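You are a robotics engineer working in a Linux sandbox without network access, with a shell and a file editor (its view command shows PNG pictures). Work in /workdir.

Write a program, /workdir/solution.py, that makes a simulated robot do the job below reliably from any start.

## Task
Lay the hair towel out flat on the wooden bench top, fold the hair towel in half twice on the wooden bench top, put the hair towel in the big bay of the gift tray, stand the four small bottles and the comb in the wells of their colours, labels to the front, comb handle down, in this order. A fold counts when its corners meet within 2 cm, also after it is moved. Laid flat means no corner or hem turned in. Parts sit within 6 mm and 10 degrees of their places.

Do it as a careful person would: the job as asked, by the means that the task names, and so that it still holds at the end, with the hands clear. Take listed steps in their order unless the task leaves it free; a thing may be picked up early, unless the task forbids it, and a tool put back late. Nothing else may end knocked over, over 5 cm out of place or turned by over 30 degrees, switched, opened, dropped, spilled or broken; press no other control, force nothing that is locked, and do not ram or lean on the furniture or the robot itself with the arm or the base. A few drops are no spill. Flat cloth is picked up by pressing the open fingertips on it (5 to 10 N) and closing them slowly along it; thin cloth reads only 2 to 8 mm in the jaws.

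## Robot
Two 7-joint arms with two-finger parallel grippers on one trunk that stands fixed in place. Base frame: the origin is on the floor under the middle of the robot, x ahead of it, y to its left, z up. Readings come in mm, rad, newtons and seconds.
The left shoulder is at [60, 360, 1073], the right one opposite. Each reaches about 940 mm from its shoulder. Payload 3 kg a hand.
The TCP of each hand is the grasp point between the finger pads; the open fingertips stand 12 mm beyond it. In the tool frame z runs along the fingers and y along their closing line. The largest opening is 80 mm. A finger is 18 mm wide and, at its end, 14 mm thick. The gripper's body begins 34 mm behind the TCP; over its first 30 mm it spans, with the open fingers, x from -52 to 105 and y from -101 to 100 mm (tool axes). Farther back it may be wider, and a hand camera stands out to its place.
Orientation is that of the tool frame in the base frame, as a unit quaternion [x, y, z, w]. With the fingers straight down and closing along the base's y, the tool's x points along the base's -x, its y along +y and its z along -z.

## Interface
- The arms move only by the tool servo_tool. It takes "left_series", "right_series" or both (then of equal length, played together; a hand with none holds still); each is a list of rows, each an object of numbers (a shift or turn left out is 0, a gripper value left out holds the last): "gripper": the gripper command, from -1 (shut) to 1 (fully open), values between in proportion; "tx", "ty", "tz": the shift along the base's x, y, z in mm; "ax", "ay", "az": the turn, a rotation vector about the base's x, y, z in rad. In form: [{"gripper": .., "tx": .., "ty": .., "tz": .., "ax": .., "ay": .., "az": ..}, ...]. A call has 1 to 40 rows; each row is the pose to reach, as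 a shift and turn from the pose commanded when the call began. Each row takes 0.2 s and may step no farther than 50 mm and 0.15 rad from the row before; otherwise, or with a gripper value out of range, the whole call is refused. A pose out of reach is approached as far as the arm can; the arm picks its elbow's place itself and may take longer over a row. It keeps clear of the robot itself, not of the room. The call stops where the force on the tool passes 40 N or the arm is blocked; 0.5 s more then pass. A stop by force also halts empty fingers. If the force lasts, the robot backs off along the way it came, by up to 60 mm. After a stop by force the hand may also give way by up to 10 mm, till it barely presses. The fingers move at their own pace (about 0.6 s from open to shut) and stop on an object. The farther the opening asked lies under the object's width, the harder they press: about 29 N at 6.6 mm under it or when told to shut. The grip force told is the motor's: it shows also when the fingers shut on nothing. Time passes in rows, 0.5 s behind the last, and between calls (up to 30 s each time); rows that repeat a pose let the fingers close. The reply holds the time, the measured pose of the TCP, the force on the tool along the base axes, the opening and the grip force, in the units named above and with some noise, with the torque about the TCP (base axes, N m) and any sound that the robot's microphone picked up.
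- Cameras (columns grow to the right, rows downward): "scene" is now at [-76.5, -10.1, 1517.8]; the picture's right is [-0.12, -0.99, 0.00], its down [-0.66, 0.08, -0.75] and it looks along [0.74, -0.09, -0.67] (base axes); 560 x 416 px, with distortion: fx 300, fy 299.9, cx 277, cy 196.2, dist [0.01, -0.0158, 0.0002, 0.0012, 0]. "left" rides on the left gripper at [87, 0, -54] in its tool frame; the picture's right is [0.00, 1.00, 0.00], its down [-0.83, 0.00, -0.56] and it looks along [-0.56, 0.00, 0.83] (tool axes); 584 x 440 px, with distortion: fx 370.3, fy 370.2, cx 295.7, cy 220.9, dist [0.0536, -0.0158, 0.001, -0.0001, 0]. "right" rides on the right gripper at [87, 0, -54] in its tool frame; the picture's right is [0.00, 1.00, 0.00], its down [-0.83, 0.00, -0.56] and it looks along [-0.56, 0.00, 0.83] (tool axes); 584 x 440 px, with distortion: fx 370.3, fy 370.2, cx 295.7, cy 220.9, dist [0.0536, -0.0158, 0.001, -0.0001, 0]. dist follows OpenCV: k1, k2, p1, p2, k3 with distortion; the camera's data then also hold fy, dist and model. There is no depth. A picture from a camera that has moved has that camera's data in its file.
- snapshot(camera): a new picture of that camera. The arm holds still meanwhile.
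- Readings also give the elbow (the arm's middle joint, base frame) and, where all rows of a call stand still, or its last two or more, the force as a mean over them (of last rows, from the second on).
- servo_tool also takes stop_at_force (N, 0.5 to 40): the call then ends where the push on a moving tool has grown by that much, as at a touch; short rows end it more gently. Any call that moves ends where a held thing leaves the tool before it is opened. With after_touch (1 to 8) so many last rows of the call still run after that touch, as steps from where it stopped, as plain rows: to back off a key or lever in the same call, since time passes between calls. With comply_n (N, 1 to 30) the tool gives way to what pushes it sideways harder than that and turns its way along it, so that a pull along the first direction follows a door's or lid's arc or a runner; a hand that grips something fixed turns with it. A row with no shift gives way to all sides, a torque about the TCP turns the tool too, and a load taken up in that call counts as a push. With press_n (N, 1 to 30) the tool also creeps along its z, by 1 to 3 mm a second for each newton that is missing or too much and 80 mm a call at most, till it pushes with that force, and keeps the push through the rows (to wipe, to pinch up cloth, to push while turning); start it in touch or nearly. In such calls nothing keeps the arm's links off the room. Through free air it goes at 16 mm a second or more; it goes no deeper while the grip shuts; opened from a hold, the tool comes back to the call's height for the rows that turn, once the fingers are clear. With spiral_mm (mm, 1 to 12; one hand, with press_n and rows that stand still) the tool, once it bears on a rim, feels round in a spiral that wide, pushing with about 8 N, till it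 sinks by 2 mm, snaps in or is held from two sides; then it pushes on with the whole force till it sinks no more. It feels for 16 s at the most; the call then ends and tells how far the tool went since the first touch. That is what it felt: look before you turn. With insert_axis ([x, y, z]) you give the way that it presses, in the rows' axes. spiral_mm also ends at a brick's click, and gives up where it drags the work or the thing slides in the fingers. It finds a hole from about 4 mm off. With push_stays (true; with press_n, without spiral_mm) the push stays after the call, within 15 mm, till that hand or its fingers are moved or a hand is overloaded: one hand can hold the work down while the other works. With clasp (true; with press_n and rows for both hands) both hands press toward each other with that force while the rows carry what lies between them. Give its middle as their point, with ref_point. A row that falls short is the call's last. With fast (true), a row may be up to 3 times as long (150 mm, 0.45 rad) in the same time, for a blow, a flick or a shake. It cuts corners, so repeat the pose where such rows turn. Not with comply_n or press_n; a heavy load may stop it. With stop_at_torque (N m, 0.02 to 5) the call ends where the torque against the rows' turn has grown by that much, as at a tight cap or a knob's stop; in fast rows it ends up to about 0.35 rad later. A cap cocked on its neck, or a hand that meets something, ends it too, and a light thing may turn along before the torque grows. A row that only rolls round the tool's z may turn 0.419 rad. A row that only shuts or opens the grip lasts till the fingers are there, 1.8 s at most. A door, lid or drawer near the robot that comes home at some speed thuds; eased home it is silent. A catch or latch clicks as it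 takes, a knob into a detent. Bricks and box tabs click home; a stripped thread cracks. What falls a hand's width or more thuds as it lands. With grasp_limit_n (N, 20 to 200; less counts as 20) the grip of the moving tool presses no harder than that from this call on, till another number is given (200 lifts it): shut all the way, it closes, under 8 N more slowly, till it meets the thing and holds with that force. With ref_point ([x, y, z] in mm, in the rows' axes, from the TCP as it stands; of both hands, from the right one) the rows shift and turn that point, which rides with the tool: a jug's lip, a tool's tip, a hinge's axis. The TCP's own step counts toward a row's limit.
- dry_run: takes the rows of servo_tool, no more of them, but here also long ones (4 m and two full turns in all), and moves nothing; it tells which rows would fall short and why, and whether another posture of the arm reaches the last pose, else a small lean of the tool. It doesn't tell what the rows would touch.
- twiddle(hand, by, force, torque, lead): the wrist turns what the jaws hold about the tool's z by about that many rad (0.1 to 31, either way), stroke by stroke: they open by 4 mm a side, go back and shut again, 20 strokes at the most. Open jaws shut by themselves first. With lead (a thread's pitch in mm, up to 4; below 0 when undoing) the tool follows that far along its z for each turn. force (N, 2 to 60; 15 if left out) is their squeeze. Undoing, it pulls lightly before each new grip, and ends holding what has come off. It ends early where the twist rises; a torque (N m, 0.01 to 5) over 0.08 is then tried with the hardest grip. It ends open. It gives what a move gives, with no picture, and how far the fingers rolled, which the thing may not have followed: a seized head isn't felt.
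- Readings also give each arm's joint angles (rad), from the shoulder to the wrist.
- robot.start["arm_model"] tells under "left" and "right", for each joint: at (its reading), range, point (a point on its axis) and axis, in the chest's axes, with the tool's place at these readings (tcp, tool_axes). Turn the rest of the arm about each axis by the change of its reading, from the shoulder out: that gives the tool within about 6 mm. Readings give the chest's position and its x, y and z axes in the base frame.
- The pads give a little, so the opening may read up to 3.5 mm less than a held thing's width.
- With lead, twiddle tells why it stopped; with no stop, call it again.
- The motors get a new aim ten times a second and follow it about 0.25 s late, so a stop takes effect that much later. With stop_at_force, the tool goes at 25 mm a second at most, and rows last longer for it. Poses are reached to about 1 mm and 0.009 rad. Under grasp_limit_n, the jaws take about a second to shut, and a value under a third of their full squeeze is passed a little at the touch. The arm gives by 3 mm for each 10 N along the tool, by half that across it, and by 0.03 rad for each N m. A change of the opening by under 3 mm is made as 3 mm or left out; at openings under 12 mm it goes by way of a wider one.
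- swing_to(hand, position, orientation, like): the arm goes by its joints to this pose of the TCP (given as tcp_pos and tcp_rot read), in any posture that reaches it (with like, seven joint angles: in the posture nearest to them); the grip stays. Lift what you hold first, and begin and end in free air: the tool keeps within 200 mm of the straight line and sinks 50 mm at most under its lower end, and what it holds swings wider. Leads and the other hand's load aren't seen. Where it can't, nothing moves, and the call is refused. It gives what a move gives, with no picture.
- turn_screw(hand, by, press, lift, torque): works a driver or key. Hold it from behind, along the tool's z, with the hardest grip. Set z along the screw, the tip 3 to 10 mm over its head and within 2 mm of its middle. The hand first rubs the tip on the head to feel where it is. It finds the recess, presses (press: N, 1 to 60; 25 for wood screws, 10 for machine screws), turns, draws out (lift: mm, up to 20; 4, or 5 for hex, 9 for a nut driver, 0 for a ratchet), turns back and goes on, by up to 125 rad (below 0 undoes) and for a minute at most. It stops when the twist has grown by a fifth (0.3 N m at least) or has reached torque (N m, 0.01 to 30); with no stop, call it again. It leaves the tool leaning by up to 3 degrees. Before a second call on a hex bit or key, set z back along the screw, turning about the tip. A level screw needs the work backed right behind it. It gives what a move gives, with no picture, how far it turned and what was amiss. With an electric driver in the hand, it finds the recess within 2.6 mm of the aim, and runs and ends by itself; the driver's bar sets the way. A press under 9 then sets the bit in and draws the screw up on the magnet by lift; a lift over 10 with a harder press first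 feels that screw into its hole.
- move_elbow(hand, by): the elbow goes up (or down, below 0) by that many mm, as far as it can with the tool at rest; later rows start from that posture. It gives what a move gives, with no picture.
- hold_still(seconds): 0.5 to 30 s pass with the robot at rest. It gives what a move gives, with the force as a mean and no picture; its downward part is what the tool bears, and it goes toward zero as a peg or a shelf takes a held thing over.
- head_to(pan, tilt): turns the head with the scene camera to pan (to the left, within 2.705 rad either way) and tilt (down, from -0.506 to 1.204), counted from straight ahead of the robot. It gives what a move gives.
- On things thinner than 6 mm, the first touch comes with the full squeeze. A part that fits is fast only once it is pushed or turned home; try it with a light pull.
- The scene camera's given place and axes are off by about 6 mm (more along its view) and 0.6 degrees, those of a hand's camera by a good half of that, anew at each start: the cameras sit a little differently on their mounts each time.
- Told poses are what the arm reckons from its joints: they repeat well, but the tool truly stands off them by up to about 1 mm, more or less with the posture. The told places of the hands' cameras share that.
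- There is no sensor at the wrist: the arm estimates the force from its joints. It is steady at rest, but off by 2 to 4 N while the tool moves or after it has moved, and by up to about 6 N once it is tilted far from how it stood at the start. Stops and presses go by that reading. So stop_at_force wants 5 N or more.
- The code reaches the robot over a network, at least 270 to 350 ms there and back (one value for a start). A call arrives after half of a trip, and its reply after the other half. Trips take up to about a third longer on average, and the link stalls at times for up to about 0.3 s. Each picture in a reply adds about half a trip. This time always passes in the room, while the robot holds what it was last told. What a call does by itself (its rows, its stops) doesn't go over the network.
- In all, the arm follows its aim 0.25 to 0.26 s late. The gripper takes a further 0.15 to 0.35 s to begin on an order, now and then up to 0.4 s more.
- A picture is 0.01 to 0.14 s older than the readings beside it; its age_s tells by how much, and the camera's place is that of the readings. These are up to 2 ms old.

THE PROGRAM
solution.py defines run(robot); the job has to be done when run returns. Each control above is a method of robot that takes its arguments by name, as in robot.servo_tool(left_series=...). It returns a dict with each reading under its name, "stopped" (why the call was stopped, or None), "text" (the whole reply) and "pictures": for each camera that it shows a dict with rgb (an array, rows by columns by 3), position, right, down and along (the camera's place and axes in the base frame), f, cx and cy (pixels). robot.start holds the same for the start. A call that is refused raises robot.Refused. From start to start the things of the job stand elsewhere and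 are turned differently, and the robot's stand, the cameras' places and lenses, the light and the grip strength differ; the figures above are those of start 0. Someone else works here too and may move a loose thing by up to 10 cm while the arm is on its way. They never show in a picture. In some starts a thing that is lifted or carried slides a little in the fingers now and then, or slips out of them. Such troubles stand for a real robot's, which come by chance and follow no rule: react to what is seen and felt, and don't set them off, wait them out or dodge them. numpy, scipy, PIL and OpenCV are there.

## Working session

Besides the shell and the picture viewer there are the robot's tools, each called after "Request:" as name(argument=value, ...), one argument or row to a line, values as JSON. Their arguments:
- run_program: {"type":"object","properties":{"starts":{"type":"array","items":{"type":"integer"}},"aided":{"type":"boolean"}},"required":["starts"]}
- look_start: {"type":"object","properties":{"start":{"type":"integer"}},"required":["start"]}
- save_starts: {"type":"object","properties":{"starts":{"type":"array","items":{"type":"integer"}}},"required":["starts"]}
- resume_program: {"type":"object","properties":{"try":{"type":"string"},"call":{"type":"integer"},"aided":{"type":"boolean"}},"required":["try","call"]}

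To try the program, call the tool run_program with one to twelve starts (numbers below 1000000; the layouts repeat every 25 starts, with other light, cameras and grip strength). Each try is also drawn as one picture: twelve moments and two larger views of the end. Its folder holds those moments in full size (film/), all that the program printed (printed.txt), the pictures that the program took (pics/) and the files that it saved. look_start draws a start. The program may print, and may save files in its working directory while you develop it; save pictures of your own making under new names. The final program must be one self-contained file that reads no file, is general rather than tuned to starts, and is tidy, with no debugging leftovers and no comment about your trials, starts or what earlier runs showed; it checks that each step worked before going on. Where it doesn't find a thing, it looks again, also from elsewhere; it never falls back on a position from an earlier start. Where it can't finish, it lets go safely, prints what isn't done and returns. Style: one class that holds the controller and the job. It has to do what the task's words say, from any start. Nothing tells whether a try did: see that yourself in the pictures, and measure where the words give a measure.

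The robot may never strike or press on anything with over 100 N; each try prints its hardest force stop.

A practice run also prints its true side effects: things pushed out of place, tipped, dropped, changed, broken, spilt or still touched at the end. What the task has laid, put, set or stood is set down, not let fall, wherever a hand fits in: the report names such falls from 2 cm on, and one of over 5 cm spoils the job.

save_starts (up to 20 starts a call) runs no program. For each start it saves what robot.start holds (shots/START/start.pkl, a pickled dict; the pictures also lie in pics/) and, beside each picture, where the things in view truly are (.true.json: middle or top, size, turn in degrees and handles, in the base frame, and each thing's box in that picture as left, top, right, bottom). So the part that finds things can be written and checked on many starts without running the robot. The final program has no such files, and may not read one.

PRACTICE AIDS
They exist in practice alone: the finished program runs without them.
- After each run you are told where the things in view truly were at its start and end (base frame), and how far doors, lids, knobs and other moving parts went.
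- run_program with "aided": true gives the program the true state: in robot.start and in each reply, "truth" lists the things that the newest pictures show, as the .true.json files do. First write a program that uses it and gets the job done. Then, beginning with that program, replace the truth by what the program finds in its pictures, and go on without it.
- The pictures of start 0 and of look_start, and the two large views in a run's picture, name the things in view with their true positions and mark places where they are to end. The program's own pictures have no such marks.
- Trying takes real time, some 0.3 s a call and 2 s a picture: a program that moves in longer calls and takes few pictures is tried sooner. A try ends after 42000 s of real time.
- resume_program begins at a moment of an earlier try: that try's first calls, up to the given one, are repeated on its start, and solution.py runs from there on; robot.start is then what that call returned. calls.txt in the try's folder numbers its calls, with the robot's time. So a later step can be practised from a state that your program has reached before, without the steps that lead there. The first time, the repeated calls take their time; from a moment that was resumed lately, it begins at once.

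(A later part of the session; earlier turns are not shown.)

Request:
run_program(
  starts=[1000,1001,1002,1003,1004,1005,1006,1007,1008,1009,1010,1011],
  aided=false,
)

```text
start 1000: the program ran to its end; ended at 689 s after 289 calls; force stops 0; side effects: none; picture: runs/056_start1000/film.png
truly, at the start (base frame, mm): hair towel middle [697.0, -17.0, 808.0], its own corners [[811.0, -5.0, 783.0], [679.0, -41.0, 783.0], [643.0, 95.0, 783.0], [702.0, -101.0, 783.0]], 21% lying open; wooden bench top top [770.0, -250.0, 780.0], turned -90.0 degrees; big bay of the gift tray top [667.0, -340.0, 784.0], turned -90.0 degrees; mini shampoo middle [574.0, -681.0, 833.0], turned 14.0 degrees; mini conditioner middle [628.0, -595.0, 841.0], turned -105.0 degrees; hair oil middle [719.0, -581.0, 821.0], turned 129.0 degrees; hair serum middle [568.0, -615.0, 833.0], turned -90.0 degrees; comb middle [568.0, -559.0, 855.0], turned -90.0 degrees; kit board middle [600.0, -555.0, 795.0], turned -90.0 degrees
truly, at the end (base frame, mm): hair towel middle [668.0, -342.0, 796.0], its own corners [[560.0, -402.0, 791.0], [556.0, -405.0, 801.0], [569.0, -404.0, 806.0], [570.0, -410.0, 789.0]], 26% lying open; wooden bench top top [770.0, -250.0, 780.0], turned -90.0 degrees; big bay of the gift tray top [666.0, -339.0, 784.0], turned -90.0 degrees; mini shampoo middle [832.0, -262.0, 837.0], turned -89.0 degrees; mini conditioner middle [832.0, -311.0, 837.0], turned -90.0 degrees; hair oil middle [832.0, -356.0, 825.0], turned 179.0 degrees; hair serum middle [832.0, -390.0, 829.0], turned -179.0 degrees; comb middle [836.0, -425.0, 852.0], turned 0.0 degrees; kit board middle [600.0, -555.0, 795.0], turned -90.0 degrees
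truly, parts that move: flip lid turns from 0 (shut) to 165 (open) degrees: 0 at the start, 0 to 0 on the way, 0 at the end; kitchen scale tare button slides from 0 (shut) to 2 (open) mm: -0 at the start, -0 to -0 on the way, -0 at the end; flip lid turns from 0 (shut) to 165 (open) degrees: 0 at the start, 0 to 0 on the way, 0 at the end; flip lid turns from 0 (shut) to 165 (open) degrees: 0 at the start, 0 to 0 on the way, 0 at the end; flip lid turns from 0 (shut) to 165 (open) degrees: 0 at the start, 0 to 0 on the way, 0 at the end
Done.

start 1001: the program ran to its end; ended at 745 s after 321 calls; force stops 0; side effects: none; picture: runs/056_start1001/film.png
truly, at the start (base frame, mm): hair towel middle [718.0, 123.0, 809.0], its own corners [[807.0, 200.0, 783.0], [705.0, 99.0, 784.0], [594.0, 165.0, 783.0], [751.0, 54.0, 784.0]], 20% lying open; wooden bench top top [770.0, -150.0, 780.0], turned -90.0 degrees; big bay of the gift tray top [667.0, -240.0, 784.0], turned -90.0 degrees; mini shampoo middle [754.0, -407.0, 833.0], turned 34.0 degrees; mini conditioner middle [628.0, -495.0, 841.0], turned -105.0 degrees; hair oil middle [564.0, -625.0, 821.0], turned 27.0 degrees; hair serum middle [568.0, -515.0, 833.0], turned -90.0 degrees; comb middle [568.0, -459.0, 855.0], turned -90.0 degrees; kit board middle [600.0, -455.0, 795.0], turned -90.0 degrees; gift tray middle [705.0, -240.0, 798.0], turned -90.0 degrees
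truly, at the end (base frame, mm): hair towel middle [665.0, -242.0, 796.0], its own corners [[573.0, -312.0, 808.0], [571.0, -315.0, 787.0], [559.0, -307.0, 791.0], [562.0, -313.0, 802.0]], 25% lying open; wooden bench top top [770.0, -150.0, 780.0], turned -90.0 degrees; big bay of the gift tray top [667.0, -239.0, 784.0], turned -90.0 degrees; mini shampoo middle [833.0, -163.0, 837.0], turned -89.0 degrees; mini conditioner middle [833.0, -211.0, 837.0], turned -90.0 degrees; hair oil middle [832.0, -256.0, 825.0], turned 0.0 degrees; hair serum middle [833.0, -291.0, 829.0], turned 180.0 degrees; comb middle [836.0, -325.0, 852.0], turned 0.0 degrees; kit board middle [599.0, -455.0, 795.0], turned -90.0 degrees
truly, parts that move: flip lid turns from 0 (shut) to 165 (open) degrees: 0 at the start, 0 to 0 on the way, 0 at the end; kitchen scale tare button slides from 0 (shut) to 2 (open) mm: -0 at the start, -0 to -0 on the way, -0 at the end; flip lid turns from 0 (shut) to 165 (open) degrees: 0 at the start, 0 to 0 on the way, 0 at the end; flip lid turns from 0 (shut) to 165 (open) degrees: 0 at the start, 0 to 0 on the way, 0 at the end; flip lid turns from 0 (shut) to 165 (open) degrees: 0 at the start, 0 to 0 on the way, 0 at the end; flip lid turns from 0 (shut) to 165 (open) degrees: 0 at the start, 0 to 0 on the way, 0 at the end
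Laying the towel out: the left hand has no hold on the cloth.
Done.

start 1002: the program ran to its end; ended at 670 s after 289 calls; force stops 0; side effects: none; picture: runs/056_start1002/film.png
truly, at the start (base frame, mm): hair towel middle [710.0, 88.0, 809.0], its own corners [[823.0, 117.0, 783.0], [687.0, 71.0, 784.0], [616.0, 183.0, 784.0], [710.0, 5.0, 783.0]], 20% lying open; wooden bench top top [770.0, -150.0, 780.0], turned -90.0 degrees; big bay of the gift tray top [667.0, -240.0, 784.0], turned -90.0 degrees; mini shampoo middle [697.0, -482.0, 833.0], turned 106.0 degrees; mini conditioner middle [628.0, -495.0, 841.0], turned -105.0 degrees; hair oil middle [697.0, -386.0, 821.0], turned -82.0 degrees; hair serum middle [568.0, -515.0, 833.0], turned -90.0 degrees; comb middle [568.0, -459.0, 855.0], turned -90.0 degrees; kit board middle [600.0, -455.0, 795.0], turned -90.0 degrees; gift tray middle [705.0, -240.0, 798.0], turned -90.0 degrees
truly, at the end (base frame, mm): hair towel middle [670.0, -243.0, 796.0], its own corners [[561.0, -302.0, 792.0], [561.0, -307.0, 799.0], [572.0, -307.0, 805.0], [570.0, -309.0, 788.0]], 26% lying open; wooden bench top top [770.0, -150.0, 780.0], turned -90.0 degrees; big bay of the gift tray top [667.0, -240.0, 784.0], turned -90.0 degrees; mini shampoo middle [834.0, -165.0, 837.0], turned -92.0 degrees; mini conditioner middle [833.0, -212.0, 837.0], turned -91.0 degrees; hair oil middle [833.0, -257.0, 825.0], turned -1.0 degrees; hair serum middle [833.0, -292.0, 829.0], turned 179.0 degrees; comb middle [836.0, -327.0, 852.0], turned 0.0 degrees; kit board middle [599.0, -455.0, 795.0], turned -90.0 degrees
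truly, parts that move: flip lid turns from 0 (shut) to 165 (open) degrees: 0 at the start, 0 to 0 on the way, 0 at the end; flip lid turns from 0 (shut) to 165 (open) degrees: 0 at the start, 0 to 0 on the way, 0 at the end; flip lid turns from 0 (shut) to 165 (open) degrees: 0 at the start, 0 to 0 on the way, 0 at the end; kitchen scale tare button slides from 0 (shut) to 2 (open) mm: -0 at the start, -0 to -0 on the way, -0 at the end; flip lid turns from 0 (shut) to 165 (open) degrees: 0 at the start, 0 to 0 on the way, 0 at the end; flip lid turns from 0 (shut) to 165 (open) degrees: 0 at the start, 0 to 0 on the way, 0 at the end
Done.

start 1003: the program ran to its end; ended at 1841 s after 660 calls; force stops 0; side effects: none; picture: runs/056_start1003/film.png
truly, at the start (base frame, mm): hair towel middle [704.0, 199.0, 810.0], its own corners [[798.0, 265.0, 783.0], [688.0, 172.0, 784.0], [593.0, 249.0, 783.0], [826.0, 199.0, 788.0]], 19% lying open; wooden bench top top [770.0, -50.0, 780.0], turned -90.0 degrees; big bay of the gift tray top [667.0, -140.0, 784.0], turned -90.0 degrees; mini shampoo middle [726.0, -377.0, 833.0], turned 123.0 degrees; mini conditioner middle [628.0, -395.0, 841.0], turned -105.0 degrees; hair oil middle [562.0, -492.0, 821.0], turned -17.0 degrees; hair serum middle [568.0, -415.0, 833.0], turned -90.0 degrees; comb middle [568.0, -359.0, 855.0], turned -90.0 degrees; kit board middle [600.0, -355.0, 795.0], turned -90.0 degrees; gift tray middle [705.0, -140.0, 798.0], turned -90.0 degrees
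truly, at the end (base frame, mm): hair towel middle [667.0, -143.0, 796.0], its own corners [[559.0, -210.0, 792.0], [558.0, -208.0, 801.0], [572.0, -204.0, 806.0], [569.0, -213.0, 788.0]], 26% lying open; wooden bench top top [770.0, -50.0, 780.0], turned -90.0 degrees; big bay of the gift tray top [667.0, -140.0, 784.0], turned -90.0 degrees; mini shampoo middle [833.0, -63.0, 837.0], turned -90.0 degrees; mini conditioner middle [833.0, -112.0, 837.0], turned -90.0 degrees; hair oil middle [832.0, -157.0, 825.0], turned 1.0 degrees; hair serum middle [833.0, -191.0, 829.0], turned -180.0 degrees; comb middle [829.0, -225.0, 852.0], turned 180.0 degrees; kit board middle [599.0, -355.0, 795.0], turned -90.0 degrees
truly, parts that move: flip lid turns from 0 (shut) to 165 (open) degrees: 0 at the start, 0 to 0 on the way, 0 at the end; kitchen scale tare button slides from 0 (shut) to 2 (open) mm: -0 at the start, -0 to -0 on the way, -0 at the end; flip lid turns from 0 (shut) to 165 (open) degrees: 0 at the start, 0 to 0 on the way, 0 at the end; flip lid turns from 0 (shut) to 165 (open) degrees: 0 at the start, 0 to 0 on the way, 0 at the end; flip lid turns from 0 (shut) to 165 (open) degrees: 0 at the start, 0 to 0 on the way, 0 at the end
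Folding the towel: the corners do not meet.
Folding the towel: the corners do not meet.
solution.py:103: RuntimeWarning: invalid value encountered in divide
  return np.asarray(v, float) / norm(v)
Done.

start 1004: the program ran to its end; ended at 1335 s after 500 calls; force stops 0; side effects: none; picture: runs/056_start1004/film.png
truly, at the start (base frame, mm): hair towel middle [684.0, 83.0, 808.0], its own corners [[792.0, 114.0, 783.0], [657.0, 66.0, 785.0], [588.0, 181.0, 784.0], [809.0, 26.0, 797.0]], 20% lying open; wooden bench top top [770.0, -150.0, 780.0], turned -90.0 degrees; big bay of the gift tray top [667.0, -240.0, 784.0], turned -90.0 degrees; mini shampoo middle [574.0, -400.0, 841.0], turned -165.0 degrees; mini conditioner middle [623.0, -489.0, 841.0], turned -103.0 degrees; hair oil middle [757.0, -491.0, 821.0], turned 128.0 degrees; hair serum middle [564.0, -511.0, 833.0], turned -88.0 degrees; comb middle [562.0, -454.0, 855.0], turned -88.0 degrees; kit board middle [594.0, -450.0, 795.0], turned -88.0 degrees; gift tray middle [705.0, -240.0, 798.0], turned -90.0 degrees
truly, at the end (base frame, mm): hair towel middle [668.0, -242.0, 796.0], its own corners [[570.0, -307.0, 787.0], [569.0, -306.0, 805.0], [560.0, -307.0, 799.0], [558.0, -302.0, 794.0]], 26% lying open; wooden bench top top [770.0, -150.0, 780.0], turned -90.0 degrees; big bay of the gift tray top [668.0, -240.0, 784.0], turned -90.0 degrees; mini shampoo middle [833.0, -164.0, 837.0], turned -90.0 degrees; mini conditioner middle [833.0, -212.0, 837.0], turned -90.0 degrees; hair oil middle [834.0, -257.0, 825.0], turned 178.0 degrees; hair serum middle [833.0, -292.0, 829.0], turned 179.0 degrees; comb middle [837.0, -326.0, 852.0], turned 0.0 degrees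; kit board middle [594.0, -450.0, 795.0], turned -88.0 degrees
truly, parts that move: flip lid turns from 0 (shut) to 165 (open) degrees: 0 at the start, 0 to 0 on the way, 0 at the end; flip lid turns from 0 (shut) to 165 (open) degrees: 0 at the start, 0 to 0 on the way, 0 at the end; flip lid turns from 0 (shut) to 165 (open) degrees: 0 at the start, 0 to 0 on the way, 0 at the end; kitchen scale tare button slides from 0 (shut) to 2 (open) mm: -0 at the start, -0 to -0 on the way, -0 at the end; flip lid turns from 0 (shut) to 165 (open) degrees: 0 at the start, 0 to 0 on the way, 0 at the end; flip lid turns from 0 (shut) to 165 (open) degrees: 0 at the start, 0 to 0 on the way, 0 at the end
Laying the towel out: stopped in row 9 (left hand): the held thing left the tool; the commanded pose is now the measured one.
Laying the towel out: stopped in row 2 (left hand): the held thing left the tool; the commanded pose is now the measured one.
Done.

start 1005: the program ran to its end; ended at 846 s after 342 calls; force stops 0; side effects: none; picture: runs/056_start1005/film.png
truly, at the start (base frame, mm): hair towel middle [743.0, 124.0, 808.0], its own corners [[822.0, 197.0, 783.0], [724.0, 89.0, 783.0], [623.0, 180.0, 783.0], [870.0, 157.0, 785.0]], 20% lying open; wooden bench top top [770.0, -150.0, 780.0], turned -90.0 degrees; big bay of the gift tray top [667.0, -240.0, 784.0], turned -90.0 degrees; mini shampoo middle [661.0, -626.0, 833.0], turned -119.0 degrees; mini conditioner middle [628.0, -495.0, 841.0], turned -105.0 degrees; hair oil middle [742.0, -487.0, 821.0], turned 82.0 degrees; hair serum middle [568.0, -515.0, 833.0], turned -90.0 degrees; comb middle [568.0, -459.0, 855.0], turned -90.0 degrees; kit board middle [600.0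, -455.0, 795.0], turned -90.0 degrees; gift tray middle [705.0, -240.0, 798.0], turned -90.0 degrees
truly, at the end (base frame, mm): hair towel middle [669.0, -239.0, 796.0], its own corners [[561.0, -300.0, 791.0], [563.0, -305.0, 800.0], [573.0, -309.0, 805.0], [570.0, -307.0, 789.0]], 26% lying open; wooden bench top top [770.0, -150.0, 780.0], turned -90.0 degrees; big bay of the gift tray top [667.0, -240.0, 784.0], turned -90.0 degrees; mini shampoo middle [834.0, -163.0, 837.0], turned -89.0 degrees; mini conditioner middle [834.0, -212.0, 837.0], turned -90.0 degrees; hair oil middle [834.0, -257.0, 825.0], turned -180.0 degrees; hair serum middle [833.0, -291.0, 829.0], turned -179.0 degrees; comb middle [836.0, -326.0, 852.0], turned 0.0 degrees; kit board middle [600.0, -455.0, 795.0], turned -90.0 degrees
truly, parts that move: flip lid turns from 0 (shut) to 165 (open) degrees: 0 at the start, 0 to 0 on the way, 0 at the end; kitchen scale tare button slides from 0 (shut) to 2 (open) mm: -0 at the start, -0 to -0 on the way, -0 at the end; flip lid turns from 0 (shut) to 165 (open) degrees: 0 at the start, 0 to 0 on the way, 0 at the end; flip lid turns from 0 (shut) to 165 (open) degrees: 0 at the start, 0 to 0 on the way, 0 at the end; flip lid turns from 0 (shut) to 165 (open) degrees: 0 at the start, 0 to 0 on the way, 0 at the end; flip lid turns from 0 (shut) to 165 (open) degrees: 0 at the start, 0 to 0 on the way, 0 at the end
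Laying the towel out: stopped in row 13 (left hand): the held thing left the tool; the commanded pose is now the measured one.
Laying the towel out: stopped in row 2 (left hand): the held thing left the tool; the commanded pose is now the measured one.
Laying the towel out: the corner is out of reach.
Done.

start 1006: the program ran to its end; ended at 987 s after 425 calls; force stops 0; side effects: none; picture: runs/056_start1006/film.png
truly, at the start (base frame, mm): hair towel middle [662.0, 118.0, 810.0], its own corners [[776.0, 137.0, 783.0], [636.0, 98.0, 783.0], [599.0, 229.0, 783.0], [671.0, 43.0, 785.0]], 20% lying open; wooden bench top top [770.0, -150.0, 780.0], turned -90.0 degrees; big bay of the gift tray top [667.0, -240.0, 784.0], turned -90.0 degrees; mini shampoo middle [692.0, -577.0, 833.0], turned 156.0 degrees; mini conditioner middle [628.0, -495.0, 841.0], turned -105.0 degrees; hair oil middle [636.0, -614.0, 821.0], turned 7.0 degrees; hair serum middle [568.0, -515.0, 833.0], turned -90.0 degrees; comb middle [568.0, -459.0, 855.0], turned -90.0 degrees
truly, at the end (base frame, mm): hair towel middle [669.0, -241.0, 796.0], its own corners [[559.0, -303.0, 791.0], [561.0, -308.0, 801.0], [570.0, -305.0, 807.0], [572.0, -310.0, 788.0]], 26% lying open; wooden bench top top [770.0, -150.0, 780.0], turned -90.0 degrees; big bay of the gift tray top [667.0, -239.0, 784.0], turned -90.0 degrees; mini shampoo middle [834.0, -162.0, 837.0], turned -91.0 degrees; mini conditioner middle [834.0, -211.0, 837.0], turned -90.0 degrees; hair oil middle [834.0, -255.0, 825.0], turned 1.0 degrees; hair serum middle [833.0, -290.0, 829.0], turned -180.0 degrees; comb middle [837.0, -324.0, 851.0], turned 0.0 degrees; kit board middle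 [600.0, -455.0, 795.0], turned -90.0 degrees
truly, parts that move: flip lid turns from 0 (shut) to 165 (open) degrees: 0 at the start, 0 to 0 on the way, 0 at the end; kitchen scale tare button slides from 0 (shut) to 2 (open) mm: -0 at the start, -0 to -0 on the way, -0 at the end; flip lid turns from 0 (shut) to 165 (open) degrees: 0 at the start, 0 to 0 on the way, 0 at the end; flip lid turns from 0 (shut) to 165 (open) degrees: 0 at the start, 0 to 0 on the way, 0 at the end; flip lid turns from 0 (shut) to 165 (open) degrees: 0 at the start, 0 to 0 on the way, 0 at the end; flip lid turns from 0 (shut) to 165 (open) degrees: 0 at the start, 0 to 0 on the way, 0 at the end
Standing the things in their wells: stopped in row 9 (right hand): the held thing left the tool; the commanded pose is now the measured one.
Done.

start 1007: the program ran to its end; ended at 4416 s after 1563 calls; force stops 0; side effects: none; picture: runs/056_start1007/film.png
truly, at the start (base frame, mm): hair towel middle [720.0, 80.0, 810.0], its own corners [[822.0, 130.0, 783.0], [700.0, 52.0, 783.0], [613.0, 145.0, 783.0], [844.0, 68.0, 787.0]], 19% lying open; wooden bench top top [770.0, -150.0, 780.0], turned -90.0 degrees; big bay of the gift tray top [667.0, -240.0, 784.0], turned -90.0 degrees; mini shampoo middle [641.0, -613.0, 798.0], turned 2.0 degrees; mini conditioner middle [624.0, -493.0, 841.0], turned -105.0 degrees; hair oil middle [734.0, -442.0, 821.0], turned -175.0 degrees; hair serum middle [564.0, -512.0, 833.0], turned -90.0 degrees; comb middle [564.0, -456.0, 855.0], turned -90.0 degrees; kit board middle [596.0, -452.0, 795.0], turned -90.0 degrees; gift tray middle [705.0, -240.0, 798.0], turned -90.0 degrees
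truly, at the end (base frame, mm): hair towel middle [667.0, -242.0, 796.0], its own corners [[571.0, -301.0, 813.0], [566.0, -307.0, 787.0], [557.0, -300.0, 792.0], [555.0, -306.0, 802.0]], 26% lying open; wooden bench top top [770.0, -150.0, 780.0], turned -90.0 degrees; big bay of the gift tray top [668.0, -239.0, 784.0], turned -90.0 degrees; mini shampoo middle [834.0, -163.0, 837.0], turned -92.0 degrees; mini conditioner middle [834.0, -212.0, 837.0], turned -90.0 degrees; hair oil middle [834.0, -256.0, 825.0], turned 1.0 degrees; hair serum middle [834.0, -291.0, 829.0], turned 180.0 degrees; comb middle [837.0, -326.0, 851.0], turned 0.0 degrees; kit board middle [597.0, -452.0, 795.0], turned -90.0 degrees
truly, parts that move: flip lid turns from 0 (shut) to 165 (open) degrees: 0 at the start, 0 to 0 on the way, 0 at the end; kitchen scale tare button slides from 0 (shut) to 2 (open) mm: -0 at the start, -0 to -0 on the way, -0 at the end; top drawer unit drawer slides from 0 (shut) to 455 (open) mm: 0 at the start, 0 to 0 on the way, 0 at the end; flip lid turns from 0 (shut) to 165 (open) degrees: 0 at the start, 0 to 0 on the way, 0 at the end; flip lid turns from 0 (shut) to 165 (open) degrees: 0 at the start, 0 to 0 on the way, 0 at the end; flip lid turns from 0 (shut) to 165 (open) degrees: 0 at the start, 0 to 0 on the way, 0 at the end; flip lid turns from 0 (shut) to 165 (open) degrees: 0 at the start, 0 to 0 on the way, 0 at the end
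Folding the towel: the corners do not meet.
Folding the towel: the corners have moved apart.
Folding the towel: the towel is not folded evenly.
Folding the towel: the towel is not folded evenly.
Laying the towel out: the left hand has no hold on the cloth.
Laying the towel out: the left hand has no hold on the cloth.
Laying the towel out: the left hand has no hold on the cloth.
Laying the towel out: the left hand has no hold on the cloth.
Laying the towel out: the left hand has no hold on the cloth.
Laying the towel out: the left hand has no hold on the cloth.
Laying the towel out: the left hand has no hold on the cloth.
Laying the towel out: the left hand has no hold on the cloth.
Laying the towel out: the left hand has no hold on the cloth.
Laying the towel out: the left hand has no hold on the cloth.
Laying the towel out: stopped in row 6 (right hand): the held thing left the tool; the commanded pose is now the measured one.
Laying the towel out: stopped in row 4 (right hand): the held thing left the tool; the commanded pose is now the measured one.
Laying the towel out: the left hand has no hold on the cloth.
Laying the towel out: the left hand has no hold on the cloth.
Laying the towel out: the left hand has no hold on the cloth.
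Folding the towel: the towel could not be laid flat.
Folding the towel: the towel is not folded evenly.
Laying the towel out: the left hand has no hold on the cloth.
Laying the towel out: the left hand has no hold on the cloth.
Laying the towel out: the left hand has no hold on the cloth.
Laying the towel out: the left hand has no hold on the cloth.
Folding the towel: stopped in row 2 (left hand): the held thing left the tool; the commanded pose is now the measured one.
Laying the towel out: the corner is not where it was.
Laying the towel out: the corner is not where it was.
Laying the towel out: the left hand has no hold on the cloth.
Laying the towel out: the left hand has no hold on the cloth.
Laying the towel out: the corner is out of reach.
Laying the towel out: the corner is out of reach.
Done.

start 1008: the program ran to its end; ended at 1525 s after 570 calls; force stops 0; side effects: none; picture: runs/056_start1008/film.png
truly, at the start (base frame, mm): hair towel middle [724.0, 82.0, 808.0], its own corners [[823.0, 142.0, 783.0], [706.0, 57.0, 783.0], [607.0, 134.0, 783.0], [854.0, 64.0, 792.0]], 20% lying open; wooden bench top top [770.0, -150.0, 780.0], turned -90.0 degrees; big bay of the gift tray top [667.0, -240.0, 784.0], turned -90.0 degrees; mini shampoo middle [715.0, -447.0, 833.0], turned 54.0 degrees; mini conditioner middle [628.0, -495.0, 841.0], turned -105.0 degrees; hair oil middle [589.0, -618.0, 821.0], turned 5.0 degrees; hair serum middle [568.0, -515.0, 833.0], turned -90.0 degrees; comb middle [568.0, -459.0, 855.0], turned -90.0 degrees; gift tray middle [705.0, -240.0, 798.0], turned -90.0 degrees
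truly, at the end (base frame, mm): hair towel middle [669.0, -240.0, 796.0], its own corners [[570.0, -304.0, 787.0], [572.0, -307.0, 804.0], [564.0, -307.0, 798.0], [559.0, -303.0, 794.0]], 26% lying open; wooden bench top top [770.0, -150.0, 780.0], turned -90.0 degrees; big bay of the gift tray top [667.0, -240.0, 784.0], turned -90.0 degrees; mini shampoo middle [833.0, -163.0, 837.0], turned -88.0 degrees; mini conditioner middle [833.0, -212.0, 837.0], turned -91.0 degrees; hair oil middle [832.0, -256.0, 825.0], turned -1.0 degrees; hair serum middle [833.0, -291.0, 829.0], turned 175.0 degrees; comb middle [836.0, -326.0, 851.0], turned 0.0 degrees; kit board middle [599.0, -455.0, 795.0], turned -90.0 degrees
truly, parts that move: flip lid turns from 0 (shut) to 165 (open) degrees: 0 at the start, 0 to 0 on the way, 0 at the end; kitchen scale tare button slides from 0 (shut) to 2 (open) mm: -0 at the start, -0 to -0 on the way, -0 at the end; flip lid turns from 0 (shut) to 165 (open) degrees: 0 at the start, 0 to 0 on the way, 0 at the end; flip lid turns from 0 (shut) to 165 (open) degrees: 0 at the start, 0 to 0 on the way, 0 at the end; flip lid turns from 0 (shut) to 165 (open) degrees: 0 at the start, 0 to 0 on the way, 0 at the end; flip lid turns from 0 (shut) to 165 (open) degrees: 0 at the start, 0 to 0 on the way, 0 at the end
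Laying the towel out: stopped in row 10 (right hand): the held thing left the tool; the commanded pose is now the measured one.
Folding the towel: the corners do not meet.
Laying the towel out: stopped in row 2 (right hand): the held thing left the tool; the commanded pose is now the measured one.
Laying the towel out: the left hand has no hold on the cloth.
Done.

start 1009: the program ran to its end; ended at 1477 s after 570 calls; force stops 0; side effects: none; picture: runs/056_start1009/film.png
truly, at the start (base frame, mm): hair towel middle [693.0, 22.0, 809.0], its own corners [[798.0, 66.0, 783.0], [670.0, -3.0, 783.0], [585.0, 88.0, 784.0], [820.0, 14.0, 786.0]], 19% lying open; wooden bench top top [770.0, -200.0, 780.0], turned -90.0 degrees; big bay of the gift tray top [667.0, -290.0, 784.0], turned -90.0 degrees; mini shampoo middle [757.0, -608.0, 833.0], turned -112.0 degrees; mini conditioner middle [628.0, -545.0, 841.0], turned -105.0 degrees; hair oil middle [697.0, -524.0, 821.0], turned 74.0 degrees; hair serum middle [568.0, -565.0, 833.0], turned -90.0 degrees; comb middle [568.0, -509.0, 855.0], turned -90.0 degrees; kit board middle [600.0, -505.0, 795.0], turned -90.0 degrees; gift tray middle [705.0, -290.0, 798.0], turned -90.0 degrees
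truly, at the end (base frame, mm): hair towel middle [668.0, -291.0, 796.0], its own corners [[570.0, -352.0, 809.0], [570.0, -358.0, 787.0], [558.0, -350.0, 791.0], [558.0, -355.0, 802.0]], 26% lying open; wooden bench top top [770.0, -200.0, 780.0], turned -90.0 degrees; big bay of the gift tray top [667.0, -289.0, 784.0], turned -90.0 degrees; mini shampoo middle [834.0, -213.0, 837.0], turned -90.0 degrees; mini conditioner middle [833.0, -261.0, 837.0], turned -90.0 degrees; hair oil middle [833.0, -306.0, 825.0], turned -179.0 degrees; hair serum middle [833.0, -341.0, 829.0], turned -180.0 degrees; comb middle [837.0, -376.0, 852.0], turned 0.0 degrees; kit board middle [600.0, -505.0, 795.0], turned -90.0 degrees
truly, parts that move: flip lid turns from 0 (shut) to 165 (open) degrees: 0 at the start, 0 to 0 on the way, 0 at the end; flip lid turns from 0 (shut) to 165 (open) degrees: 0 at the start, 0 to 0 on the way, 0 at the end; flip lid turns from 0 (shut) to 165 (open) degrees: 0 at the start, 0 to 0 on the way, 0 at the end; kitchen scale tare button slides from 0 (shut) to 2 (open) mm: -0 at the start, -0 to -0 on the way, -0 at the end; flip lid turns from 0 (shut) to 165 (open) degrees: 0 at the start, 0 to 0 on the way, 0 at the end; flip lid turns from 0 (shut) to 165 (open) degrees: 0 at the start, 0 to 0 on the way, 0 at the end
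Folding the towel: the corners do not meet.
Laying the towel out: stopped in row 2 (left hand): the held thing left the tool; the commanded pose is now the measured one.
Laying the towel out: the left hand has no hold on the cloth.
Folding the towel: the corners do not meet.
Done.

start 1010: the program ran to its end; ended at 1126 s after 448 calls; force stops 0; side effects: none; picture: runs/056_start1010/film.png
truly, at the start (base frame, mm): hair towel middle [636.0, 121.0, 810.0], its own corners [[750.0, 140.0, 783.0], [610.0, 101.0, 783.0], [573.0, 232.0, 783.0], [645.0, 46.0, 785.0]], 21% lying open; wooden bench top top [770.0, -150.0, 780.0], turned -90.0 degrees; big bay of the gift tray top [667.0, -240.0, 784.0], turned -90.0 degrees; mini shampoo middle [642.0, -385.0, 841.0], turned -7.0 degrees; mini conditioner middle [628.0, -495.0, 841.0], turned -105.0 degrees; hair oil middle [744.0, -498.0, 821.0], turned -136.0 degrees; hair serum middle [568.0, -515.0, 833.0], turned -90.0 degrees; comb middle [568.0, -459.0, 855.0], turned -90.0 degrees; kit board middle [600.0, -455.0, 795.0], turned -90.0 degrees; gift tray middle [705.0, -240.0, 798.0], turned -90.0 degrees
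truly, at the end (base frame, mm): hair towel middle [667.0, -242.0, 796.0], its own corners [[570.0, -303.0, 813.0], [566.0, -309.0, 787.0], [558.0, -302.0, 792.0], [555.0, -306.0, 802.0]], 26% lying open; wooden bench top top [770.0, -150.0, 780.0], turned -90.0 degrees; big bay of the gift tray top [667.0, -239.0, 784.0], turned -90.0 degrees; mini shampoo middle [833.0, -161.0, 837.0], turned -89.0 degrees; mini conditioner middle [833.0, -211.0, 837.0], turned -90.0 degrees; hair oil middle [833.0, -255.0, 825.0], turned 178.0 degrees; hair serum middle [833.0, -290.0, 829.0], turned -179.0 degrees; comb middle [836.0, -324.0, 852.0], turned 0.0 degrees; kit board middle [599.0, -455.0, 795.0], turned -90.0 degrees
truly, parts that move: flip lid turns from 0 (shut) to 165 (open) degrees: 0 at the start, 0 to 0 on the way, 0 at the end; flip lid turns from 0 (shut) to 165 (open) degrees: 0 at the start, 0 to 0 on the way, 0 at the end; flip lid turns from 0 (shut) to 165 (open) degrees: 0 at the start, 0 to 0 on the way, 0 at the end; kitchen scale tare button slides from 0 (shut) to 2 (open) mm: -0 at the start, -0 to -0 on the way, -0 at the end; flip lid turns from 0 (shut) to 165 (open) degrees: 0 at the start, 0 to 0 on the way, 0 at the end; flip lid turns from 0 (shut) to 165 (open) degrees: 0 at the start, 0 to 0 on the way, 0 at the end
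Folding the towel: the corners do not meet.
Laying the towel out: the left hand has no hold on the cloth.
Done.

start 1011: the program ran to its end; ended at 1422 s after 553 calls; force stops 0; side effects: none; picture: runs/056_start1011/film.png
truly, at the start (base frame, mm): hair towel middle [707.0, 35.0, 810.0], its own corners [[792.0, 109.0, 783.0], [692.0, 6.0, 785.0], [581.0, 74.0, 783.0], [835.0, 66.0, 797.0]], 19% lying open; wooden bench top top [770.0, -250.0, 780.0], turned -90.0 degrees; big bay of the gift tray top [667.0, -340.0, 784.0], turned -90.0 degrees; mini shampoo middle [538.0, -685.0, 833.0], turned 69.0 degrees; mini conditioner middle [628.0, -595.0, 841.0], turned -105.0 degrees; hair oil middle [749.0, -615.0, 821.0], turned 132.0 degrees; hair serum middle [568.0, -615.0, 833.0], turned -90.0 degrees; comb middle [568.0, -559.0, 855.0], turned -90.0 degrees
truly, at the end (base frame, mm): hair towel middle [671.0, -340.0, 796.0], its own corners [[562.0, -403.0, 792.0], [564.0, -408.0, 800.0], [574.0, -406.0, 806.0], [574.0, -408.0, 789.0]], 25% lying open; wooden bench top top [770.0, -250.0, 780.0], turned -90.0 degrees; big bay of the gift tray top [669.0, -338.0, 784.0], turned -90.0 degrees; mini shampoo middle [835.0, -261.0, 837.0], turned -90.0 degrees; mini conditioner middle [834.0, -309.0, 837.0], turned -91.0 degrees; hair oil middle [834.0, -354.0, 825.0], turned 179.0 degrees; hair serum middle [835.0, -388.0, 829.0], turned 179.0 degrees; comb middle [840.0, -423.0, 852.0], turned 0.0 degrees; kit board middle [601.0, -555.0, 795.0], turned -90.0 degrees
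truly, parts that move: flip lid turns from 0 (shut) to 165 (open) degrees: 0 at the start, 0 to 0 on the way, 0 at the end; kitchen scale tare button slides from 0 (shut) to 2 (open) mm: -0 at the start, -0 to -0 on the way, -0 at the end; flip lid turns from 0 (shut) to 165 (open) degrees: 0 at the start, 0 to 0 on the way, 0 at the end; flip lid turns from 0 (shut) to 165 (open) degrees: 0 at the start, 0 to 0 on the way, 0 at the end; flip lid turns from 0 (shut) to 165 (open) degrees: 0 at the start, 0 to 0 on the way, 0 at the end
Folding the towel: the corners do not meet.
Folding the towel: the corners do not meet.
Done.
```

```bash
cd /workdir && ls runs/056_start1007 && for d in runs/050_start*; do echo $d $(tail -1 $d/calls.txt | cut -c1-60); cat $d/printed.txt | cut -c1-110 | sort | uniq -c | sort -rn | head -5; done; diff <(cat src_v050/d_towel.py src_v050/e_fold.py src_v050/f_bay.py) <(cat src/d_towel.py src/e_fold.py src/f_bay.py)
```

```text
calls.txt
film
film.png
pics
printed.txt
solution.py
runs/050_start612 919 2637.4 s servo_tool
runs/050_start613 255 606.2 s servo_tool
runs/050_start614 250 620.5 s servo_tool
runs/050_start615 252 625.1 s servo_tool
runs/050_start616 372 912.3 s servo_tool
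runs/050_start617 335 854.3 s servo_tool
runs/050_start618 465 1246.7 s servo_tool
runs/050_start619 627 1728.8 s servo_tool
runs/050_start620 299 710.6 s servo_tool
runs/050_start621 406 1070.9 s servo_tool
runs/050_start622 483 1246.8 s servo_tool
runs/050_start623 275 664.9 s servo_tool
6c6
<         for x, y, distance in ((690., 290., 500.), (680., 150., 560.), (680., 400., 560.)):
---
>         for x, y, distance in ((175, 290, 500.), (165, 150, 560.), (165, 400, 560.)):
9c9
<                             self.viewpoint(vec(x, self.lane + y, BENCH), distance, yaw, 5.)]}, rest=1)
---
>                             self.viewpoint(self.spot(x, y), distance, yaw, 5.)]}, rest=1)
11c11
<             ring = towel_outline(picture, (FRONT - 90, self.lane - 260), (970, self.lane + 720))
---
>             ring = towel_outline(picture, self.spot(-80, -260)[:2], self.spot(455, 720)[:2])
29,30c29
<     @staticmethod
<     def corner_pinch(hand, corner):
---
>     def corner_pinch(self, hand, corner):
37c36
<         return None if tilt is None or at[0] < FRONT + 12 else Pinch(Aim(at, yaw, tilt, 52.), corner.into, UPRIGHT)
---
>         return None if tilt is None or at[0] < self.front + 22 else Pinch(Aim(at, yaw, tilt, 52.), corner.into, UPRIGHT)
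39,40c38
<     @staticmethod
<     def hem_pinch(hand, corner):
---
>     def hem_pinch(self, hand, corner):
45c43
<         usable = abs(angle) < 45 and at[0] > FRONT + 24 and in_reach(hand, at, tool_axes(yaw, 3 * across))
---
>         usable = abs(angle) < 45 and at[0] > self.front + 34 and in_reach(hand, at, tool_axes(yaw, 3 * across))
90,91c88,89
<                  + [Aim(self.tcp(hand) + vec(*(reach * away[hand]), rise)) for reach, rise in ((15, 5), (28, 25), (28, 90))]
<                  for hand in hands})
---
>                  + [Aim(self.tcp(hand) + vec(*(reach * away[hand]), rise))
>                     for reach, rise in ((15, 5), (28, 25), (28, 90))] for hand in hands})
101,102c99,100
<             self.move({hand: [Aim(vec(x, self.lane + 270 + SIDE[hand] * half, z), -SIDE[hand] * 60.)
<                               for x, z in ((570., 1150.), (760., 830.))] for hand in self.cloth}, step=30.)
---
>             self.move({hand: [Aim(self.spot(x, 270 + SIDE[hand] * half, z), -SIDE[hand] * 60.)
>                               for x, z in ((55, 370), (245, 50))] for hand in self.cloth}, step=30.)
110c108
<         grid = np.mgrid[FRONT + 20:860:8, ring[:, 1].min():ring[:, 1].max():8].reshape(2, -1).T
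---
>         grid = np.mgrid[self.front + 30:self.front + 345:8, ring[:, 1].min():ring[:, 1].max():8].reshape(2, -1).T
119c117
<         self.go({'right': Aim(vec(640., at[1], 1250.))}, step=30.)
---
>         self.go({'right': Aim(vec(self.front + 125, at[1], BENCH + 470))}, step=30.)
124c122
<             return vec(x, self.lane + 310 + SIDE[hand] * along, z)
---
>             return self.spot(x, 310 + SIDE[hand] * along, z)
127,131c125,128
<         here = self.tcp(hand)
<         self.go({hand: [Aim(vec(*(here + place(640, -100, 0))[:2] / 2, 1120.)), Aim(place(610, -240, 1300), yaw)]},
<                 step=35., rest=3)
<         self.go({hand: [Aim(place(*p)) for p in ((615, -210, 1268), (630, -100, 1215), (655, 50, 1090),
<                                                  (680, 190, 940), (690, 270, 850))]}, step=30.)
---
>         halfway = vec(*(self.tcp(hand) + place(125, -100, 0))[:2] / 2, BENCH + 340)
>         self.go({hand: [Aim(halfway), Aim(place(95, -240, 520), yaw)]}, step=35., rest=3)
>         self.go({hand: [Aim(place(*p)) for p in ((100, -210, 488), (115, -100, 435), (140, 50, 310),
>                                                  (165, 190, 160), (175, 270, 70))]}, step=30.)
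135c132
<         """Spreads the towel between the hands, hangs it before the bench and draws it up over the edge.
---
>         """Spreads the towel between the hands, hangs it before the bench and draws it `end` far over the edge.
140,141c137,139
<             return {hand: Aim(vec(x, middle + SIDE[hand] * half, z),
<                               self.trailing(hand, -SIDE[hand] * slant) if slant else -SIDE[hand] * 90.) for hand in HANDS}
---
>             return {hand: Aim(vec(self.front + x, middle + SIDE[hand] * half, BENCH + z),
>                               self.trailing(hand, -SIDE[hand] * slant) if slant else -SIDE[hand] * 90.)
>                     for hand in HANDS}
146,147c144,145
<             self.go(pair(600., half, 1110.), step=35.)
<             self.move(pair(600., span / 2 + 15, 1110.), step=10., stop_at_force=5.)
---
>             self.go(pair(85, half, 330), step=35.)
>             self.move(pair(85, span / 2 + 15, 330), step=10., stop_at_force=5.)
150c148
<             self.go(pair(600., half - 5, 1110.), step=35.)
---
>             self.go(pair(85, half - 5, 330), step=35.)
152,153c150,151
<         self.go(pair(470., half, 1090.), step=30., rest=3)
<         way = [pair(x, half, z) for x, z in ((470., 960.), (560., 920.), (end - 90, 850.), (end, 822. if slant else 806.))]
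---
>         self.go(pair(-45, half, 310), step=30., rest=3)
>         way = [pair(x, half, z) for x, z in ((-45, 180), (45, 140), (end - 90, 70), (end, 42 if slant else 26))]
167,169c165,167
<         placed = (all(self.hem_pinch(hand, near[hand]) and far[hand].tip[0] < 880 for hand in HANDS)
<                   and abs(far['right'].tip[1] - self.towel_right()) < 35)
<         return (near, far) if placed and max(map(abs, misfit)) < 15 else None
---
>         handy = (all(self.hem_pinch(hand, near[hand]) and far[hand].tip[0] < self.front + 365 for hand in HANDS)
>                  and max(self.lane + 38, self.towel_right() - 35) < far['right'].tip[1] < self.towel_right() + 35)
>         return (near, far) if handy and max(map(abs, misfit)) < 15 else None
193,194c191,192
<         """y of the flat towel's right edge: clear of the tray, and in reach of the left hand."""
<         return max(self.lane + 35., -60.)
---
>         """y of the flat towel's right edge: in reach of the left hand, with room for its fingers beside the tray."""
>         return max(self.lane + 48., -60.)
198c196
<         self.drape(self.towel_right() + LONG / 2, LONG - 1.4 * INSET, FRONT + SHORT - 15, 135.)
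---
>         self.drape(self.towel_right() + LONG / 2, LONG - 1.4 * INSET, SHORT - 5, 135.)
203c201
<         self.drape(self.towel_right() + LONG / 2, LONG - 2 * HEM_INSET, FRONT + SHORT - 3)
---
>         self.drape(self.towel_right() + LONG / 2, LONG - 2 * HEM_INSET, SHORT + 7)
219c217
<         self.drape(self.lane + 290., np.hypot(LONG, SHORT) - 2 * INSET, 790., 90.)
---
>         self.drape(self.lane + 290., np.hypot(LONG, SHORT) - 2 * INSET, 275., 90.)
241c239,240
<                 corners = towel_corners(picture, ring) + [point_towards(ring, direction(a)) for a in (135., 90., 180., -90.)]
---
>                 corners = towel_corners(picture, ring)
>                 corners += [point_towards(ring, direction(angle)) for angle in (135., 90., 180., -90.)]
278,279c277,280
<             start, goal = self.tcp(hand), end.at - 12 * axes[:, 2] + 2 * spread + (0, 0, 8 * spread[2] + 5 * abs(axes[2, 0]))
<             ways[hand] = [Aim(start + (goal - start) * (1 - np.cos(np.pi * part)) / 2 + (0, 0, height * np.sin(np.pi * part)),
---
>             start = self.tcp(hand)
>             goal = end.at - 12 * axes[:, 2] + 2 * spread + (0, 0, 8 * spread[2] + 5 * abs(axes[2, 0]))
>             ways[hand] = [Aim(start + (goal - start) * (1 - np.cos(np.pi * part)) / 2
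>                               + (0, 0, height * np.sin(np.pi * part)),
300,302c301,303
<         middle = (far['left'].tip + far['right'].tip) / 2
<         self.turn_over({hand: Aim(vec(*(middle - 42 * across + (SIDE[hand] * (LONG / 2 - HEM_INSET) - STAGGER) * along),
<                                       BENCH + 8), heading(across) - SIDE[hand] * 90) for hand in HANDS}, across, 70., HEM_RELEASE)
---
>         middle = (far['left'].tip + far['right'].tip) / 2 - 42 * across - STAGGER * along
>         self.turn_over({hand: Aim(vec(*(middle + SIDE[hand] * (LONG / 2 - HEM_INSET) * along), BENCH + 8),
>                                   heading(across) - SIDE[hand] * 90) for hand in HANDS}, across, 70., HEM_RELEASE)
304,305c305,306
<         self.go({hand: Aim(vec(*(far[hand].tip - 70 * across - SIDE[hand] * 20 * along), BENCH + 150), -SIDE[hand] * 90., None, 80.)
<                  for hand in HANDS}, rest=1)
---
>         self.go({hand: Aim(vec(*(far[hand].tip - 70 * across - SIDE[hand] * 20 * along), BENCH + 150),
>                            -SIDE[hand] * 90., None, 80.) for hand in HANDS}, rest=1)
352,353c353,354
<         self.go({hand: [Aim(start, tilt=UPRIGHT)] * 2 + [Aim((start + end) / 2, swing / 2, UPRIGHT), Aim(end, tilt=UPRIGHT)]},
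<                 step=12., swing=5., rest=1)
---
>         self.go({hand: [Aim(start, tilt=UPRIGHT)] * 2
>                  + [Aim((start + end) / 2, swing / 2, UPRIGHT), Aim(end, tilt=UPRIGHT)]}, step=12., swing=5., rest=1)
360c361
<             middle = vec(FRONT - OVERHANG + packet.length / 2, np.clip(packet.middle[1], self.lane + 170, self.lane + 300))
---
>             middle = self.spot(packet.length / 2 - OVERHANG, np.clip(packet.middle[1] - self.lane, 170, 300))[:2]
362c363
<             if abs(packet.middle[0] - packet.length / 2 - FRONT + OVERHANG) < 9 and abs(heading(packet.along)) < 7:
---
>             if abs(packet.middle[0] - packet.length / 2 - self.front + OVERHANG) < 9 and abs(heading(packet.along)) < 7:
370,372c371,374
<         grip = Aim(vec(FRONT - 5, y, BENCH + 12) - 12 * tool_axes(90., tilt)[:, 2], 90., tilt, 80.)
<         self.go({'right': [Aim(vec(FRONT - 55, y, 920.), 90., UPRIGHT, 80.)]
<                  + [grip._replace(at=grip.at + shift) for shift in ((-50, 0, 40), (-45, 0, 0), (0, 0, 0))]}, step=30., rest=1)
---
>         grip = Aim(vec(self.front + 5, y, BENCH + 12) - 12 * tool_axes(90., tilt)[:, 2], 90., tilt, 80.)
>         self.go({'right': [Aim(vec(self.front - 45, y, BENCH + 140), 90., UPRIGHT, 80.)]
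>                  + [grip._replace(at=grip.at + shift) for shift in ((-50, 0, 40), (-45, 0, 0), (0, 0, 0))]},
>                 step=30., rest=1)
379c381
<         end = BAY[0] + FRONT - packet.middle[0] - 2
---
>         end = BAY[0] + self.front + 8 - packet.middle[0]
382,383c384,387
<         self.go({'right': [grip._replace(at=grip.at + (5, 0, 50), gap=None), Aim(vec(570., y, 950.), 90., vec(20., 0.)),
<                            Aim(vec(650., y, 1030.), 90., UPRIGHT), way[0]._replace(tilt=None)]}, step=35., rest=2)
---
>         self.go({'right': [grip._replace(at=grip.at + (5, 0, 50), gap=None),
>                            Aim(vec(self.front + 55, y, BENCH + 170), 90., vec(20., 0.)),
>                            Aim(vec(self.front + 135, y, BENCH + 250), 90., None), way[0]._replace(tilt=None)]},
>                 step=35., rest=2)
387c391,392
<         self.go({'right': [way[4]._replace(gap=24.)] * 4 + [way[5]._replace(gap=36.)] * 3 + [way[6]._replace(tilt=UPRIGHT)]}, step=20.)
---
>         self.go({'right': [way[4]._replace(gap=24.)] * 4 + [way[5]._replace(gap=36.)] * 3
>                  + [way[6]._replace(tilt=UPRIGHT)]}, step=20.)
```

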